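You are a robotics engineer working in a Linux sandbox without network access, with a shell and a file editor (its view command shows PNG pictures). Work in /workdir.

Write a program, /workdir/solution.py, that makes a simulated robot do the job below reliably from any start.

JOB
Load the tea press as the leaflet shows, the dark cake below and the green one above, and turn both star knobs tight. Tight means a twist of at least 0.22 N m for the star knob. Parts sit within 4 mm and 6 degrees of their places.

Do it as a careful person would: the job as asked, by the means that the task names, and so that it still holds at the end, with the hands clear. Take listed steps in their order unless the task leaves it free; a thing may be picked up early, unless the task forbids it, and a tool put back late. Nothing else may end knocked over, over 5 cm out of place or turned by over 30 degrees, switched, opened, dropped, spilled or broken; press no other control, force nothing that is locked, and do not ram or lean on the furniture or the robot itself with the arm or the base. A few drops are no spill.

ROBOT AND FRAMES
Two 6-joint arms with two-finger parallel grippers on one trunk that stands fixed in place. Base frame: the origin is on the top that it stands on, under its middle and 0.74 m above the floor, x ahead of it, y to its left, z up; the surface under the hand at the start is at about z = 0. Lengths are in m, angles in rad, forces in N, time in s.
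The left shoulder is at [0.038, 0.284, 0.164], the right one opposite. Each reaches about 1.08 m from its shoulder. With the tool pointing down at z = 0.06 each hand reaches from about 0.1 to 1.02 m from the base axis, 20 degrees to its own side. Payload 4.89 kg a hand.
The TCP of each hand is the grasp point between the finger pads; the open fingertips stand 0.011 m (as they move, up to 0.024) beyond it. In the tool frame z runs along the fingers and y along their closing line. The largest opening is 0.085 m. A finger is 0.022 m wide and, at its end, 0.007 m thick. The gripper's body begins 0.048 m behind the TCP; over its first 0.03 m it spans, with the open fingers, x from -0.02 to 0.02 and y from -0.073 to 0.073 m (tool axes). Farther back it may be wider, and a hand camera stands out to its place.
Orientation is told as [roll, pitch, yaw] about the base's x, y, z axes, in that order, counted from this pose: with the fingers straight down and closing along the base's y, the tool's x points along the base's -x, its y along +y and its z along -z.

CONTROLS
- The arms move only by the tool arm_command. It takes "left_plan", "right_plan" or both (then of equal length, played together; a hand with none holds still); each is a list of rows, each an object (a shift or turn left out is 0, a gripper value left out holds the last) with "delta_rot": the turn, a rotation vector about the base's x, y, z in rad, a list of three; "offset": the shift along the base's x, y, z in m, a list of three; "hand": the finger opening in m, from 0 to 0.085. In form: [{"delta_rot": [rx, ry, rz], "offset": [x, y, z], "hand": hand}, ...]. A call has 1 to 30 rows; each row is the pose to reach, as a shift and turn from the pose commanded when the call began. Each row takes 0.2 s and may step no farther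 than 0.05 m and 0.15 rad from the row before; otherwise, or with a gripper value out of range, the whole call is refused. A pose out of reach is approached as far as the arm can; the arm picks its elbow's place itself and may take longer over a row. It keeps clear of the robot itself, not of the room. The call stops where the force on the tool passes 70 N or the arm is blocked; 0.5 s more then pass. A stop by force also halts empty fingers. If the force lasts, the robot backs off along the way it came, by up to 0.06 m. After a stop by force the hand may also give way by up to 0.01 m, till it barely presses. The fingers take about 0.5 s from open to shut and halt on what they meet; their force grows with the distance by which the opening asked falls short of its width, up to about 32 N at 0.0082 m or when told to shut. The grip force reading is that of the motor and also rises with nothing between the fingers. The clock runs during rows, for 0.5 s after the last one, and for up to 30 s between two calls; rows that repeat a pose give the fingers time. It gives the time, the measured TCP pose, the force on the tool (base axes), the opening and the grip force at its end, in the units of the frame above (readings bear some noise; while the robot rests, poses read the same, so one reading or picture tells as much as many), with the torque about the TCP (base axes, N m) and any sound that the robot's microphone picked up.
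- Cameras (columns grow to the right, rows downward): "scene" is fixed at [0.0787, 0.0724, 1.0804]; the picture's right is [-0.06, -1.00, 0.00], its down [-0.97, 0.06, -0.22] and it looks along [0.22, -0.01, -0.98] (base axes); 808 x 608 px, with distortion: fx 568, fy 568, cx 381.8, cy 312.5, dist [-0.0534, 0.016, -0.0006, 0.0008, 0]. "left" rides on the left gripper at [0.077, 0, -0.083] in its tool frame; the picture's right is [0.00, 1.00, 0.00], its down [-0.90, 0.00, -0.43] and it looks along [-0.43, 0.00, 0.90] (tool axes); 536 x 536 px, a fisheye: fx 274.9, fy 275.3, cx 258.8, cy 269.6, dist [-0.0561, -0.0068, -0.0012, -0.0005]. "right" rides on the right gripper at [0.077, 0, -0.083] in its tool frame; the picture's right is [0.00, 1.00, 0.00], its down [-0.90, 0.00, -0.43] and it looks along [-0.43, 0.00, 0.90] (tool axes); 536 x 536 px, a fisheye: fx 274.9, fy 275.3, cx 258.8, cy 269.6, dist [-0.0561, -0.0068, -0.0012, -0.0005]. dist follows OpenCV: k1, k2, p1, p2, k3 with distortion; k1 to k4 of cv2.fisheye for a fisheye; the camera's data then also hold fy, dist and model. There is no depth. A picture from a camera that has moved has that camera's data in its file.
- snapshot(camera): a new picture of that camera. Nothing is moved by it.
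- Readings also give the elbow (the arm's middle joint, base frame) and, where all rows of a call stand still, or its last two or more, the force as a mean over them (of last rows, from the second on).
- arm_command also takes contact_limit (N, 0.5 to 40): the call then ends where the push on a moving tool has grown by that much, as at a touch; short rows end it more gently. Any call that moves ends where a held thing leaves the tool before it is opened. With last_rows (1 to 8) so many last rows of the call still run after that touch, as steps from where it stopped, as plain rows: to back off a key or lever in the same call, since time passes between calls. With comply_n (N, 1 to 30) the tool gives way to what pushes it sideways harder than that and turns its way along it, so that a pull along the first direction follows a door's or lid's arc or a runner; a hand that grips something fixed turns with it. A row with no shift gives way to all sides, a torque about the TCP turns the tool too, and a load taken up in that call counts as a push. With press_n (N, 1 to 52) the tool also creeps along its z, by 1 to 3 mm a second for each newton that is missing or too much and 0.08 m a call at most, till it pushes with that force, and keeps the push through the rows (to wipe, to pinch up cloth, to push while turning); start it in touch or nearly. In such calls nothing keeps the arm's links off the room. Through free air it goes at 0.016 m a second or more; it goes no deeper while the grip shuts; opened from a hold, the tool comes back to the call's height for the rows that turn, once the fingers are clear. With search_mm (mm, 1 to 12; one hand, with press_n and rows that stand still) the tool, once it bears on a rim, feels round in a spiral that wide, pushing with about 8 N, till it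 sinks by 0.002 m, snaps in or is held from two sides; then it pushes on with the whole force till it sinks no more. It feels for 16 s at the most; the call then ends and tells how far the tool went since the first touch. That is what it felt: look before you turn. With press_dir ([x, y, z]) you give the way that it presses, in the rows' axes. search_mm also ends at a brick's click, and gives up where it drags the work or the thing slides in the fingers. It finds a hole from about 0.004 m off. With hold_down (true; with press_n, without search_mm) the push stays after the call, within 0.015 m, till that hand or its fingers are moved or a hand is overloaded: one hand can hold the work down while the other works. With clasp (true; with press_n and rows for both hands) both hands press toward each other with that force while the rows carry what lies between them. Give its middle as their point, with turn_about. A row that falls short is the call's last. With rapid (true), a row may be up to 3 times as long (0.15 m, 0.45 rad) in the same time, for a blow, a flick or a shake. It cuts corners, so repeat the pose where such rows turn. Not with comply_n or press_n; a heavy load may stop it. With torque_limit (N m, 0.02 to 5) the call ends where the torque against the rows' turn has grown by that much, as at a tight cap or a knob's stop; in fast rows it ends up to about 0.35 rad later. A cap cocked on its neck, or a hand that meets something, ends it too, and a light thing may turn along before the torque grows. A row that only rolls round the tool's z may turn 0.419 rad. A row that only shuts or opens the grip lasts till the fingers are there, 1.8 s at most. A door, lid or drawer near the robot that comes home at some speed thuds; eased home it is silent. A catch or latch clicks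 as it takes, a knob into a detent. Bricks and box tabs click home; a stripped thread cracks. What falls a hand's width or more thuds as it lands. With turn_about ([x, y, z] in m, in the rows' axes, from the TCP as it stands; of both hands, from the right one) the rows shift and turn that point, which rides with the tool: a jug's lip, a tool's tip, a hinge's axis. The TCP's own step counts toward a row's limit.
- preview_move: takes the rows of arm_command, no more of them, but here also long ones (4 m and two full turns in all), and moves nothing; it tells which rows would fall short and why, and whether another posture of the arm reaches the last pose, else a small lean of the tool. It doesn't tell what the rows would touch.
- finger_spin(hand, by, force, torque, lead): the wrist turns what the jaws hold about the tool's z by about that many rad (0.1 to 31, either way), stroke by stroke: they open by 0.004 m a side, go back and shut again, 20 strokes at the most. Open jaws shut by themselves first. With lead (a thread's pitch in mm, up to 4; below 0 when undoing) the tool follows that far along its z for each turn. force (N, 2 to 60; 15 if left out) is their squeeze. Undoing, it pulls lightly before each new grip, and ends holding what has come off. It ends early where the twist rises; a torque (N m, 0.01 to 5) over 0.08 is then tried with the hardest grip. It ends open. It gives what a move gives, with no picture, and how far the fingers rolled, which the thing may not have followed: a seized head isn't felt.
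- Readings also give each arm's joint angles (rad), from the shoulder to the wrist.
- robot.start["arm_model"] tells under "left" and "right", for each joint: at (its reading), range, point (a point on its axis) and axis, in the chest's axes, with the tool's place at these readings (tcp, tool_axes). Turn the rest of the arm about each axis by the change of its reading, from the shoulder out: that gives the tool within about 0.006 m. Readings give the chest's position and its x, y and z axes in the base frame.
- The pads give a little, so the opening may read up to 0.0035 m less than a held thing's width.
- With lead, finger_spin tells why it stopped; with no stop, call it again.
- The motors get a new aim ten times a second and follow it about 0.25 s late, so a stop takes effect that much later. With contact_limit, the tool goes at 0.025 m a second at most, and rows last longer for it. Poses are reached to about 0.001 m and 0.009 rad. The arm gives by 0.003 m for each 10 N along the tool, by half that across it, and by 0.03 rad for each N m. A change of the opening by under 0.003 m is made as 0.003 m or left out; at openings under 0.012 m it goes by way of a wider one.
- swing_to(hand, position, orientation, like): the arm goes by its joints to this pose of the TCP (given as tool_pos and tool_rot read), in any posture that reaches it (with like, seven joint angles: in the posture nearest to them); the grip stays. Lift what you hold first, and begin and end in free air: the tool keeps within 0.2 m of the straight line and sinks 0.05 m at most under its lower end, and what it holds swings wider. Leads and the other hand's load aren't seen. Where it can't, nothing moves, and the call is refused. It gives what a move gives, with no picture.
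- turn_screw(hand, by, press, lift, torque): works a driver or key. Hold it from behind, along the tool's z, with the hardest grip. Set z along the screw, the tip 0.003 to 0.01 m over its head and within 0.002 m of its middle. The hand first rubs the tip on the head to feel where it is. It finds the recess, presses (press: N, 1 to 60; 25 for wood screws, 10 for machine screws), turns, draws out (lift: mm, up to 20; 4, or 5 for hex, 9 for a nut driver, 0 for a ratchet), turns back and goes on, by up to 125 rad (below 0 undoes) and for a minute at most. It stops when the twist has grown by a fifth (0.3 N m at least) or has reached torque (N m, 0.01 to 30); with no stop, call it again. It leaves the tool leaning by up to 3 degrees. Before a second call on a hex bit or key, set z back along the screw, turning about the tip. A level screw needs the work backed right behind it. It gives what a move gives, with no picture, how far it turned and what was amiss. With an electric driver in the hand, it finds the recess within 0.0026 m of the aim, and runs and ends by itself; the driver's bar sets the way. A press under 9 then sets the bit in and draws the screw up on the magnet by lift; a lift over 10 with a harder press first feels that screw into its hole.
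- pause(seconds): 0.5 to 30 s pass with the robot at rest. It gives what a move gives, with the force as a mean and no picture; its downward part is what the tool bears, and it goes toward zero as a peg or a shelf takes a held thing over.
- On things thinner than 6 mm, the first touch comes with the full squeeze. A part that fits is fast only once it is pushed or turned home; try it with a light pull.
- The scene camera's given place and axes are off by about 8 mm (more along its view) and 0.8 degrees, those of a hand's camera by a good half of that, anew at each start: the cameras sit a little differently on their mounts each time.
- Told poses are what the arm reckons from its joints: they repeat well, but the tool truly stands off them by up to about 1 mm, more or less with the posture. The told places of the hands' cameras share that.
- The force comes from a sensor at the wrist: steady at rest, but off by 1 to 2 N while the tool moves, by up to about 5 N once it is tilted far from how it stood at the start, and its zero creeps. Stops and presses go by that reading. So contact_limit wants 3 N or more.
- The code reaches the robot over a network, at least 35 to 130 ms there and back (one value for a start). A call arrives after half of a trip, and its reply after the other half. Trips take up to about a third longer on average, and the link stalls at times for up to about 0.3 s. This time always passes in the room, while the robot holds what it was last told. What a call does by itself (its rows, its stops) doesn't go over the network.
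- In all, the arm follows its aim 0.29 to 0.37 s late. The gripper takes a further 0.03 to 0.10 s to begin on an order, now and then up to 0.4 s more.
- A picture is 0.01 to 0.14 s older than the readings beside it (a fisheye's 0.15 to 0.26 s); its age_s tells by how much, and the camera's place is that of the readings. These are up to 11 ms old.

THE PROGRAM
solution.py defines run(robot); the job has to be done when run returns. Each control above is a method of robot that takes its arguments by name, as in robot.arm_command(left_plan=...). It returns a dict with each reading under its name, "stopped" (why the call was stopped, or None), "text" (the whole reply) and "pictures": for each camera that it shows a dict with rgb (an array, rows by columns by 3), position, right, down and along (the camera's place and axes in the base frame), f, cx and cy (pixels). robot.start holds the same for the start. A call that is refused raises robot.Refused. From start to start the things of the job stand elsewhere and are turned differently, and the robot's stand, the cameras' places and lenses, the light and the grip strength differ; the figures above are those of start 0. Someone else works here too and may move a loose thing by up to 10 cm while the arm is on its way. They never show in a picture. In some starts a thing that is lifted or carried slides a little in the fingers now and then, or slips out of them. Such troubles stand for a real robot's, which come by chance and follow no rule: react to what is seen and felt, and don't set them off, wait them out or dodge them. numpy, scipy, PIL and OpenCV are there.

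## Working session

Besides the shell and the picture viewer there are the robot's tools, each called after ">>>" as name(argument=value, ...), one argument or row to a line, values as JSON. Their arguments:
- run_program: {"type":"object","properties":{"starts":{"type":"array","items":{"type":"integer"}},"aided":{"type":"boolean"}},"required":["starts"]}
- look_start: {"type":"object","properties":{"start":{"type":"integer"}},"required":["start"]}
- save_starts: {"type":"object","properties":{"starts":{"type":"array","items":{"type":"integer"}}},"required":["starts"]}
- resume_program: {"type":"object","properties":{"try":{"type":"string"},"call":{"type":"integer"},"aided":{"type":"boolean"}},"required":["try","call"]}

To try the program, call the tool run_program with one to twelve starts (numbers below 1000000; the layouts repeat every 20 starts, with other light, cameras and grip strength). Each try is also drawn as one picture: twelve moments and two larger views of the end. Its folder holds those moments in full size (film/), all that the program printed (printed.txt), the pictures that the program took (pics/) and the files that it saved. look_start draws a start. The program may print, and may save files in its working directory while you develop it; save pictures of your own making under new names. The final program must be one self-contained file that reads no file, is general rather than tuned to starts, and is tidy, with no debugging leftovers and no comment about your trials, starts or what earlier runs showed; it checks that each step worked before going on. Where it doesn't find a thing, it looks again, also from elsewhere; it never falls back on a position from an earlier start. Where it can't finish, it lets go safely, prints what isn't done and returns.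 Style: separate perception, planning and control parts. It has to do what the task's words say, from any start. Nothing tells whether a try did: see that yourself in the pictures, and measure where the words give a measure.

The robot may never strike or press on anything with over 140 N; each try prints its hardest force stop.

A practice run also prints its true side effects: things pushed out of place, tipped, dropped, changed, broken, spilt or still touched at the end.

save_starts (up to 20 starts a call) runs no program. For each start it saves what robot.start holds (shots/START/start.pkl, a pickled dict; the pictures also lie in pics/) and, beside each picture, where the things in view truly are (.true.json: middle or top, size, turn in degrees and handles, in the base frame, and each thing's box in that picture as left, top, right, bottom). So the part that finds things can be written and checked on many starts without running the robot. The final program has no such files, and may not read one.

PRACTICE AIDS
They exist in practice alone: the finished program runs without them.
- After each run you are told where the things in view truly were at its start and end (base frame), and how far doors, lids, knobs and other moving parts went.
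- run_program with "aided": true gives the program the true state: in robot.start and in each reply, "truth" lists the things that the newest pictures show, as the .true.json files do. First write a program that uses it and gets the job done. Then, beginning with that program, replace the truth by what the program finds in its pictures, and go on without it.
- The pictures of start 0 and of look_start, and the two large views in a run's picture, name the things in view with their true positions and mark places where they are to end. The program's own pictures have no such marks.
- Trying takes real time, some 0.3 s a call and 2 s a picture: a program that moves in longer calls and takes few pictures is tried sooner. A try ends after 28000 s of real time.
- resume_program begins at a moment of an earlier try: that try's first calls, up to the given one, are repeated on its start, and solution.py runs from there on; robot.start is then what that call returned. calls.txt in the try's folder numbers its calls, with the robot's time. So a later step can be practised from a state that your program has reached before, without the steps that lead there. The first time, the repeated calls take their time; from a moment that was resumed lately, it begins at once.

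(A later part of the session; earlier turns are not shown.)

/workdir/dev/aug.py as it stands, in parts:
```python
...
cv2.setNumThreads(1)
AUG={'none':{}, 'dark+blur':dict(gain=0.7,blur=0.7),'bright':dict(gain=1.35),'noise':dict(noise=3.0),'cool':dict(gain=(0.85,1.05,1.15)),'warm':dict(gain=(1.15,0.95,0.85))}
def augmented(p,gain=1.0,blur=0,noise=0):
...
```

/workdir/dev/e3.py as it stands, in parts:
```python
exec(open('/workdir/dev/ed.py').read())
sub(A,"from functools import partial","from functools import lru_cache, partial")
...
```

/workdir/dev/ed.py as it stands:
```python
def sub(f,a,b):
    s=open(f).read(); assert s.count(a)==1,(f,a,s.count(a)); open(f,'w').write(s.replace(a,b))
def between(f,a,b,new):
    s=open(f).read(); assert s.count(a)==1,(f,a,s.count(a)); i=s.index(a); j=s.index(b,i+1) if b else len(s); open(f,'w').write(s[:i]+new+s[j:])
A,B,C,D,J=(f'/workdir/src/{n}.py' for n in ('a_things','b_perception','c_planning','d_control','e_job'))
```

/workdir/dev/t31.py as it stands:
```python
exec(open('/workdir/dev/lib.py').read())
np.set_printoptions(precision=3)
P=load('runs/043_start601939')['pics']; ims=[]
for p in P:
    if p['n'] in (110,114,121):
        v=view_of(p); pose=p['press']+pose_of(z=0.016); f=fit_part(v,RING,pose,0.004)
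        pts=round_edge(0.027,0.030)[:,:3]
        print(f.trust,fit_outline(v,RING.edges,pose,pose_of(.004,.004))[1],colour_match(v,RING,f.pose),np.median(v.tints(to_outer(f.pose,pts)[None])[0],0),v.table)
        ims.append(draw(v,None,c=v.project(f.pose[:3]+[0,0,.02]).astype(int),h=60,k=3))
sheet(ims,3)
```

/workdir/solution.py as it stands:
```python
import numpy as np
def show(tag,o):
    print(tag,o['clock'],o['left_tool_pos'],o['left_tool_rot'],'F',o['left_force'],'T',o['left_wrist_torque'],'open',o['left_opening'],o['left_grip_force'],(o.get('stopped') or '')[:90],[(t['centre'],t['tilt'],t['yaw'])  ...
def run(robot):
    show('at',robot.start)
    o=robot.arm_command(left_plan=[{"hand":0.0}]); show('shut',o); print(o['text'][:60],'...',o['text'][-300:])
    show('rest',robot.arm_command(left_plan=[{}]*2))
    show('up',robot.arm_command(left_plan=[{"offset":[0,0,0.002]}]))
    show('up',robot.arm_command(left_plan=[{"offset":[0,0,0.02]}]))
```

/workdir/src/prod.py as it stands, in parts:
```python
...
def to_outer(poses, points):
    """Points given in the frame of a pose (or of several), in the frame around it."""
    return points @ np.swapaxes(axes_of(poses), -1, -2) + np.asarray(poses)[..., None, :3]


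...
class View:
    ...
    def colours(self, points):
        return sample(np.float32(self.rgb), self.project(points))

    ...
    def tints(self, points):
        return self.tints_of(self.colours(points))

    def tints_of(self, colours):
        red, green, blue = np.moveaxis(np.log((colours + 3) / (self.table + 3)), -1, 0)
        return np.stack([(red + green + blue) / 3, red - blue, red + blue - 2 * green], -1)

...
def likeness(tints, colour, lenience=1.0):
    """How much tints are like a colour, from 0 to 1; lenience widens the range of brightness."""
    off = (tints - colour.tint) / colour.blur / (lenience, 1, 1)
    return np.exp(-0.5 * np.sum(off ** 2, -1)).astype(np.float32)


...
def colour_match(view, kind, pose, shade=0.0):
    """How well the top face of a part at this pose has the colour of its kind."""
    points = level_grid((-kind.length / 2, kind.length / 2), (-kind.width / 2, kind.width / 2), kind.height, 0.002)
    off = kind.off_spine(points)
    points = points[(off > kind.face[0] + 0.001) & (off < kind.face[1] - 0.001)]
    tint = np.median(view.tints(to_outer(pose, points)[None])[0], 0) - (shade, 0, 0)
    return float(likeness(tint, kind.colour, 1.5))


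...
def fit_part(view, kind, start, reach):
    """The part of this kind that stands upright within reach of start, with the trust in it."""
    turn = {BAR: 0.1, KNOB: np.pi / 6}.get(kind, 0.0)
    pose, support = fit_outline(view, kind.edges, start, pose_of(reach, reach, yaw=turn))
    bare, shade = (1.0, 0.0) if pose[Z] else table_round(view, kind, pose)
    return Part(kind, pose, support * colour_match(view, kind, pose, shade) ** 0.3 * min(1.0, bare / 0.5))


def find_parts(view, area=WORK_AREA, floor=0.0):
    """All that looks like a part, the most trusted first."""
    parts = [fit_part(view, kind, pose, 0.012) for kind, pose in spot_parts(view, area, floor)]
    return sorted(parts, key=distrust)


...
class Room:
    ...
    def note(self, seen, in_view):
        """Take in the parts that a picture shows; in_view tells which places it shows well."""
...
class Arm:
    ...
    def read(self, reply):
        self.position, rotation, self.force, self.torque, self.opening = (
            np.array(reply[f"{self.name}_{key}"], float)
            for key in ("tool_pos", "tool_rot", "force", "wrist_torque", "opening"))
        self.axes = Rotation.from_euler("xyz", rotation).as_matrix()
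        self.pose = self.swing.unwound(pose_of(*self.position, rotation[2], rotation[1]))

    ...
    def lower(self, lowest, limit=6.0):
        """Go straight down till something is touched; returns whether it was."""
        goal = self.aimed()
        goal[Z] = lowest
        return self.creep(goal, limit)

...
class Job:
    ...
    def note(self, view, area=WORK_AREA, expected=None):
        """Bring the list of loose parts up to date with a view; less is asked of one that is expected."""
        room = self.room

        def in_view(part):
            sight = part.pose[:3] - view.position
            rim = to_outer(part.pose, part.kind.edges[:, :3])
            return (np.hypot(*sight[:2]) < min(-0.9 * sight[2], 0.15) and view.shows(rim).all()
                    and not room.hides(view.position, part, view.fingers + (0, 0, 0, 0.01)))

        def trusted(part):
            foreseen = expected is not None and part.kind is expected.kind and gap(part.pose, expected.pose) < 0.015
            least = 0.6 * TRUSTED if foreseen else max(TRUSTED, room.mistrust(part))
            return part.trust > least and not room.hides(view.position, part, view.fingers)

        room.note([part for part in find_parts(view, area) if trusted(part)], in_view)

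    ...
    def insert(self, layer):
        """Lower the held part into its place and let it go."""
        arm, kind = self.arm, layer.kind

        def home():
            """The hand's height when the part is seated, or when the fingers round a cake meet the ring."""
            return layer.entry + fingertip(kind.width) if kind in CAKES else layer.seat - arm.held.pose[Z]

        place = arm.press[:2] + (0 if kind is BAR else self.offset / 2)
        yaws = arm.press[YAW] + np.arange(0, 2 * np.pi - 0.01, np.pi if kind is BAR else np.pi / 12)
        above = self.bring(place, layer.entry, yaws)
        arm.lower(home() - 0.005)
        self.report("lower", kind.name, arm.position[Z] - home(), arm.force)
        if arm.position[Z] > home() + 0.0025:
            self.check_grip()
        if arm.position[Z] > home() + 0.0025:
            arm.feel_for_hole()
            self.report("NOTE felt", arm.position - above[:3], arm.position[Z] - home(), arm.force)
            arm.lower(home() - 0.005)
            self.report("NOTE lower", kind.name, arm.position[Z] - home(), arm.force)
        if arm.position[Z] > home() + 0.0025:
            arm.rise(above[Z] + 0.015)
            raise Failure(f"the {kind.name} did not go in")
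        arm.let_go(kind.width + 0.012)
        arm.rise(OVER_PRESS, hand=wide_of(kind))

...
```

View /workdir/dev/a.png

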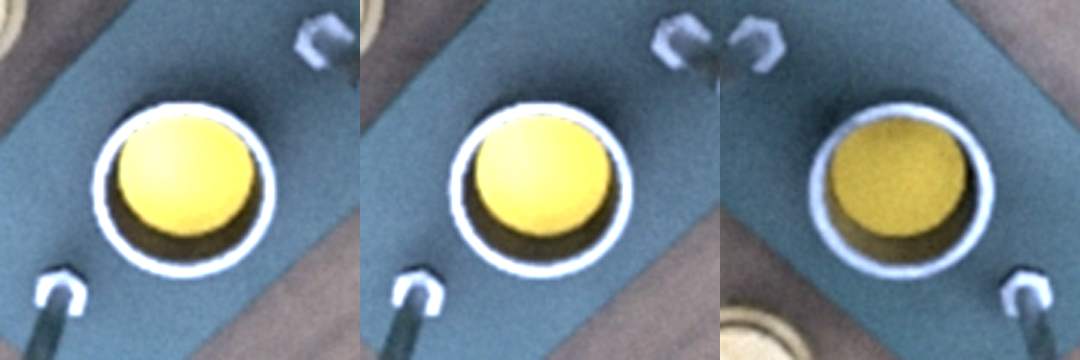

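```bash
cd /workdir && sed -i "s/'bright':dict(gain=1.35),/'bright':dict(gain=1.35),'glare':dict(gain=1.9),/" dev/aug.py && python3 dev/aug.py 'runs/0[23][0-4]_*' glare && python3 - <<'EOF'
exec(open('dev/ed.py').read())
sub(B,'''    """How well the top face of a part at this pose has the colour of its kind."""''','''    """How well the top face of a part at this pose has the colour of its kind; glare may have cut that off."""''')
sub(B,'''    tint = np.median(view.tints(to_outer(pose, points)[None])[0], 0) - (shade, 0, 0)
    return float(likeness(tint, kind.colour, 1.5))''','''    colour = np.median(view.colours(to_outer(pose, points)[None])[0], 0)
    uncut = colour * list(product(*[(1.0, 1.15, 1.35, 1.6) if value > 235 else (1.0,) for value in colour]))
    return float(likeness(view.tints_of(uncut) - (shade, 0, 0), kind.colour, 1.5).max())''')
sub(J,'''        room.note([part for part in find_parts(view, area) if trusted(part)], in_view)''','''        parts = find_parts(view, area) + ([fit_part(view, expected.kind, expected.pose, 0.008)] if expected else [])
        room.note(list(filter(trusted, parts)), in_view)''')
s=open(J).read(); assert s.count('arm.lower(home() - 0.005)')==2; open(J,'w').write(s.replace('arm.lower(home() - 0.005)','arm.lower(home() - 0.002)'))
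EOF
python3 dev/t31.py; python3 dev/aug.py 'runs/0[23][0-4]_*' none,glare
```

```text
glare
   mould ring      93 <.3 0 <.5 0 trust [0.74 0.84 0.96] err [1.96 2.46] bare [0.62 0.72] col [0.48 0.59]
   dark tea cake   50 <.3 0 <.5 0 trust [0.61 0.73 0.88] err [2.15 2.41] bare [0.56 0.78] col [0.68 0.74]
   green tea cake  53 <.3 0 <.5 0 trust [0.6  0.75 0.91] err [2.7  5.12] bare [0.5  0.68] col [0.26 0.65]
   plunger         97 <.3 45 <.5 45 trust [0.   0.   0.57] err [2.21 2.41] bare [0.75 0.89] col [0. 0.]
   pressure cap    60 <.3 1 <.5 1 trust [0.22 0.71 0.92] err [1.72 2.62] bare [0.62 0.85] col [0.01 0.33]
   yoke bar        44 <.3 0 <.5 0 trust [0.88 0.92 0.96] err [2.04 2.21] bare [0.6  0.67] col [0.72 0.78]
   star knob       103 <.3 0 <.5 0 trust [0.74 0.86 0.95] err [1.93 2.41] bare [0.52 0.85] col [0.4  0.66]
42.02924180030823
0.842277854586615 1.0 0.5643102526664734 [ 0.765 -0.238 -0.078] [113.031 103.822 103.707]
0.7011538077711764 1.0 0.30622759461402893 [ 0.746 -0.266 -0.053] [113.031 103.822 103.707]
0.9689562177273772 1.0 0.9002169370651245 [ 0.523 -0.403 -0.002] [113.031 103.822 103.707]
none
   mould ring      93 <.3 0 <.5 0 trust [0.75 0.85 0.92] err [1.96 2.45] bare [0.62 0.75] col [0.43 0.56]
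   dark tea cake   50 <.3 0 <.5 0 trust [0.62 0.71 0.87] err [2.11 2.35] bare [0.56 0.8 ] col [0.49 0.65]
   green tea cake  53 <.3 0 <.5 0 trust [0.62 0.68 0.84] err [3.09 4.02] bare [0.58 0.83] col [0.8  0.91]
   plunger         97 <.3 0 <.5 0 trust [0.79 0.86 0.93] err [2.09 2.42] bare [0.79 0.89] col [0.59 0.72]
   pressure cap    60 <.3 0 <.5 0 trust [0.85 0.89 0.95] err [1.63 2.55] bare [0.62 0.87] col [0.57 0.81]
   yoke bar        44 <.3 0 <.5 0 trust [0.78 0.82 0.92] err [2.09 2.23] bare [0.62 0.68] col [0.69 0.71]
   star knob       103 <.3 0 <.5 0 trust [0.64 0.81 0.93] err [1.83 2.41] bare [0.6  0.88] col [0.5  0.71]
glare
   mould ring      93 <.3 0 <.5 0 trust [0.63 0.78 0.95] err [1.96 2.46] bare [0.62 0.72] col [0.21 0.48]
   dark tea cake   50 <.3 0 <.5 0 trust [0.62 0.73 0.88] err [2.15 2.41] bare [0.56 0.78] col [0.51 0.64]
   green tea cake  53 <.3 0 <.5 0 trust [0.71 0.81 0.91] err [2.7  5.12] bare [0.5  0.68] col [0.56 0.79]
   plunger         97 <.3 45 <.5 45 trust [0.   0.   0.79] err [2.21 2.41] bare [0.75 0.89] col [0.37 0.44]
   pressure cap    60 <.3 0 <.5 0 trust [0.84 0.89 0.95] err [1.72 2.62] bare [0.62 0.85] col [0.53 0.76]
   yoke bar        44 <.3 0 <.5 0 trust [0.88 0.89 0.95] err [2.04 2.21] bare [0.6  0.67] col [0.7  0.72]
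   star knob       103 <.3 0 <.5 0 trust [0.73 0.84 0.95] err [1.93 2.41] bare [0.52 0.85] col [0.37 0.66]
[[-0.7  -0.58 -0.47 -0.22 -0.02  0.05  0.09]
 [-0.12 -0.11 -0.08 -0.02  0.03  0.04  0.06]
 [-0.06 -0.04 -0.03 -0.    0.02  0.03  0.03]]
72.73309898376465
```

```bash
cd /workdir && python3 - <<'EOF'
exec(open('dev/ed.py').read())
between(B,'    colour = np.median(view.colours(to_outer(pose, points)[None])[0], 0)','\n\ndef table_round','''    colours = view.colours(to_outer(pose, points)[None])[0]
    gains = list(product(*[(1.0, 1.15, 1.35, 1.6) if value > 235 else (1.0,) for value in np.median(colours, 0)]))
    tints = np.median(view.tints_of(colours[:, None] * gains), 0) - (shade, 0, 0)
    return float(likeness(tints, kind.colour, 1.5).max())
''')
EOF
grep -n -A14 "^def colour_match" src/b_perception.py; python3 dev/t31.py; python3 dev/aug.py 'runs/0[23][0-4]_*' none; python3 dev/sv.py 'runs/043_*'; N=60 python3 dev/ev.py runs/043_start1400 | tail -32 | cut -c1-150
```

```text
336:def colour_match(view, kind, pose, shade=0.0):
337-    """How well the top face of a part at this pose has the colour of its kind; glare may have cut that off."""
338-    points = level_grid((-kind.length / 2, kind.length / 2), (-kind.width / 2, kind.width / 2), kind.height, 0.002)
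339-    off = kind.off_spine(points)
340-    points = points[(off > kind.face[0] + 0.001) & (off < kind.face[1] - 0.001)]
341-    colours = view.colours(to_outer(pose, points)[None])[0]
342-    gains = list(product(*[(1.0, 1.15, 1.35, 1.6) if value > 235 else (1.0,) for value in np.median(colours, 0)]))
343-    tints = np.median(view.tints_of(colours[:, None] * gains), 0) - (shade, 0, 0)
344-    return float(likeness(tints, kind.colour, 1.5).max())
345-
346-
347-def table_round(view, kind, pose):
348-    """The share of bare table round a part, and the log brightness of that."""
349-    points = round_edge(kind.width / 2 + 0.02, 0.0)[:, :3]
350-    points[:, X] += np.sign(points[:, X]) * (kind.length - kind.width) / 2
0.8572106527801722 1.0 0.5983544588088989 [ 0.765 -0.238 -0.078] [113.031 103.822 103.707]
0.7598359832062739 1.0 0.4003128409385681 [ 0.746 -0.266 -0.053] [113.031 103.822 103.707]
0.9561432234619567 1.0 0.8611454367637634 [ 0.523 -0.403 -0.002] [113.031 103.822 103.707]
none
   mould ring      93 <.3 0 <.5 0 trust [0.8  0.85 0.92] err [1.96 2.45] bare [0.62 0.75] col [0.52 0.63]
   dark tea cake   50 <.3 0 <.5 0 trust [0.61 0.72 0.88] err [2.11 2.35] bare [0.56 0.8 ] col [0.69 0.76]
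   green tea cake  53 <.3 0 <.5 0 trust [0.62 0.68 0.84] err [3.09 4.02] bare [0.58 0.83] col [0.85 0.92]
   plunger         97 <.3 0 <.5 0 trust [0.8  0.86 0.94] err [2.09 2.42] bare [0.79 0.89] col [0.6  0.71]
   pressure cap    60 <.3 0 <.5 0 trust [0.85 0.88 0.95] err [1.63 2.55] bare [0.62 0.87] col [0.57 0.81]
   yoke bar        44 <.3 0 <.5 0 trust [0.83 0.85 0.92] err [2.09 2.23] bare [0.62 0.68] col [0.8  0.83]
   star knob       103 <.3 0 <.5 0 trust [0.64 0.82 0.93] err [1.83 2.41] bare [0.6  0.88] col [0.52 0.72]
[[-0.7  -0.58 -0.47 -0.22 -0.02  0.05  0.09]
 [-0.12 -0.11 -0.08 -0.02  0.03  0.04  0.06]
 [-0.06 -0.04 -0.03 -0.    0.02  0.03  0.03]]
29.18525505065918
043_start1000 6 10 10 [] 248
043_start1400 6 10 10 [] 271
043_start1415 6 10 10 [] 248
043_start500010 6 10 10 [] 248
043_start500013 6 10 10 [] 250
043_start500017 6 10 10 [] 263
043_start500018 6 10 10 [] 304
043_start500019 6 10 10 [] 304
043_start601232 6 10 10 [] 263
043_start601434 6 10 10 [] 263
043_start601636 6 10 10 [] 304
043_start601939 6 10 10 [] 304
   knob [446 766] NOTE HUNT [0.505 0.135 0.016] tilt 49 t0.72 | err [-0. -2. -0.] true tilt 49 5s
   knob [446 766] NOTE examined [0.502 0.138 0.019] tilt 49 t0.72 [([0.505, 0.137, 0.016], 49)]
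   knob [446 766] NOTE DRAG [0.502 0.1385 0.0194]
   knob [453 789] NOTE dragged [0.4439 0.1259 0.1211 1.049 0.003 ]
   knob [462 801] NOTE HUNT [0.505 0.136 0.016] tilt 46 t0.71 | err [-0. -1. -0.] true tilt 49 6s
   knob [462 801] NOTE examined [0.502 0.139 0.02 ] tilt 46 t0.71 [([0.505, 0.137, 0.016], 49)]
   knob [462 801] NOTE DRAG [0.5017 0.1386 0.0197]
   knob [469 825] NOTE dragged [ 0.4446 0.1206 0.121 1.045 -0.003 ]
   knob [478 837] NOTE HUNT [0.504 0.136 0.016] tilt 45 t0.73 | err [-1. -1. -0.] true tilt 49 5s
   knob [478 837] NOTE examined [0.502 0.138 0.02 ] tilt 45 t0.73 [([0.505, 0.137, 0.016], 49)]
   knob [478 837] NOTE DRAG [0.5016 0.1383 0.0198]
   knob [485 860] NOTE dragged [0.4444 0.1214 0.1204 1.052 0. ]
   knob [494 873] NOTE HUNT [0.505 0.136 0.016] tilt 45 t0.73 | err [-0. -1. -0.] true tilt 49 6s
   knob [494 873] NOTE examined [0.502 0.139 0.02 ] tilt 45 t0.73 [([0.505, 0.137, 0.016], 49)]
   knob [494 873] NOTE DRAG [0.5017 0.1389 0.0198]
   knob [501 896] NOTE dragged [0.4445 0.1202 0.1213 1.047 0. ]
   knob [501 896] TROUBLE the star knob could not be taken [0.4445 0.1202 0.1213 1.047 0. 0. ]
   knob [513 911] NOTE HUNT [0.505 0.137 0.016] tilt 49 t0.74 | err [-0. -1. -0.] true tilt 50 6s
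   knob [513 911] NOTE examined [0.502 0.141 0.019] tilt 49 t0.74 [([0.505, 0.138, 0.016], 50)]
   knob [513 911] NOTE DRAG [0.5021 0.1407 0.0193]
   knob [520 935] NOTE dragged [ 0.4428 0.1354 0.1228 1.045 -0.004 ]
   knob [529 948] NOTE HUNT [0.502 0.139 0.016] tilt 48 t0.62 | err [-0. -1. -0.] true tilt 51 6s
   knob [529 948] NOTE examined [0.498 0.141 0.019] tilt 48 t0.62 [([0.502, 0.14, 0.016], 51)]
   knob [529 948] NOTE DRAG [0.4982 0.1412 0.0195]
   knob [536 971] NOTE dragged [ 0.4468 0.1105 0.113 1.049 -0.003 ]
   knob [545 984] NOTE HUNT [0.504 0.136 0.016] tilt 48 t0.70 | err [ 0. -0. -0.] true tilt 51 6s
   knob [545 984] NOTE examined [0.5 0.137 0.019] tilt 48 t0.70 [([0.504, 0.136, 0.016], 51)]
   knob [545 984] NOTE DRAG [0.5004 0.1374 0.0195]
   knob [552 1008] NOTE dragged [0.4436 0.1184 0.1151 1.045 0.004 ]
   knob [561 1021] NOTE HUNT [0.501 0.136 0.012] tilt 0 t0.50 | err [-2. -0. -4.] true tilt 51 5s
   knob [561 1021] NOTE examined [0.501 0.136 0.018] tilt 0 t0.50 [([0.503, 0.136, 0.016], 51)]
   knob [574 1048] NOTE aside right [0.405 0.24 0.0175] [-0.005 -0.302]
```

```bash
cd /workdir && cat mk.sh && ./mk.sh final && wc solution.py && python3 -c "import ast;ast.parse(open('solution.py').read())" && ls runs | tail -5
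```

```text
#!/bin/sh
cat src/a_things.py src/b_perception.py src/c_planning.py src/d_control.py src/e_job.py > src/prod.py
if [ "$1" = final ]; then grep -v '^ *self\.report(' src/prod.py > solution.py; else cat src/prod.py dev/harness.py $2 $3 > solution.py; fi
python3 -m pyflakes src/prod.py 2>/dev/null; python3 -c "import ast;ast.parse(open('solution.py').read())"
 2033 12029 99217 solution.py
043_start601232
043_start601434
043_start601636
043_start601939
044_start601232
```

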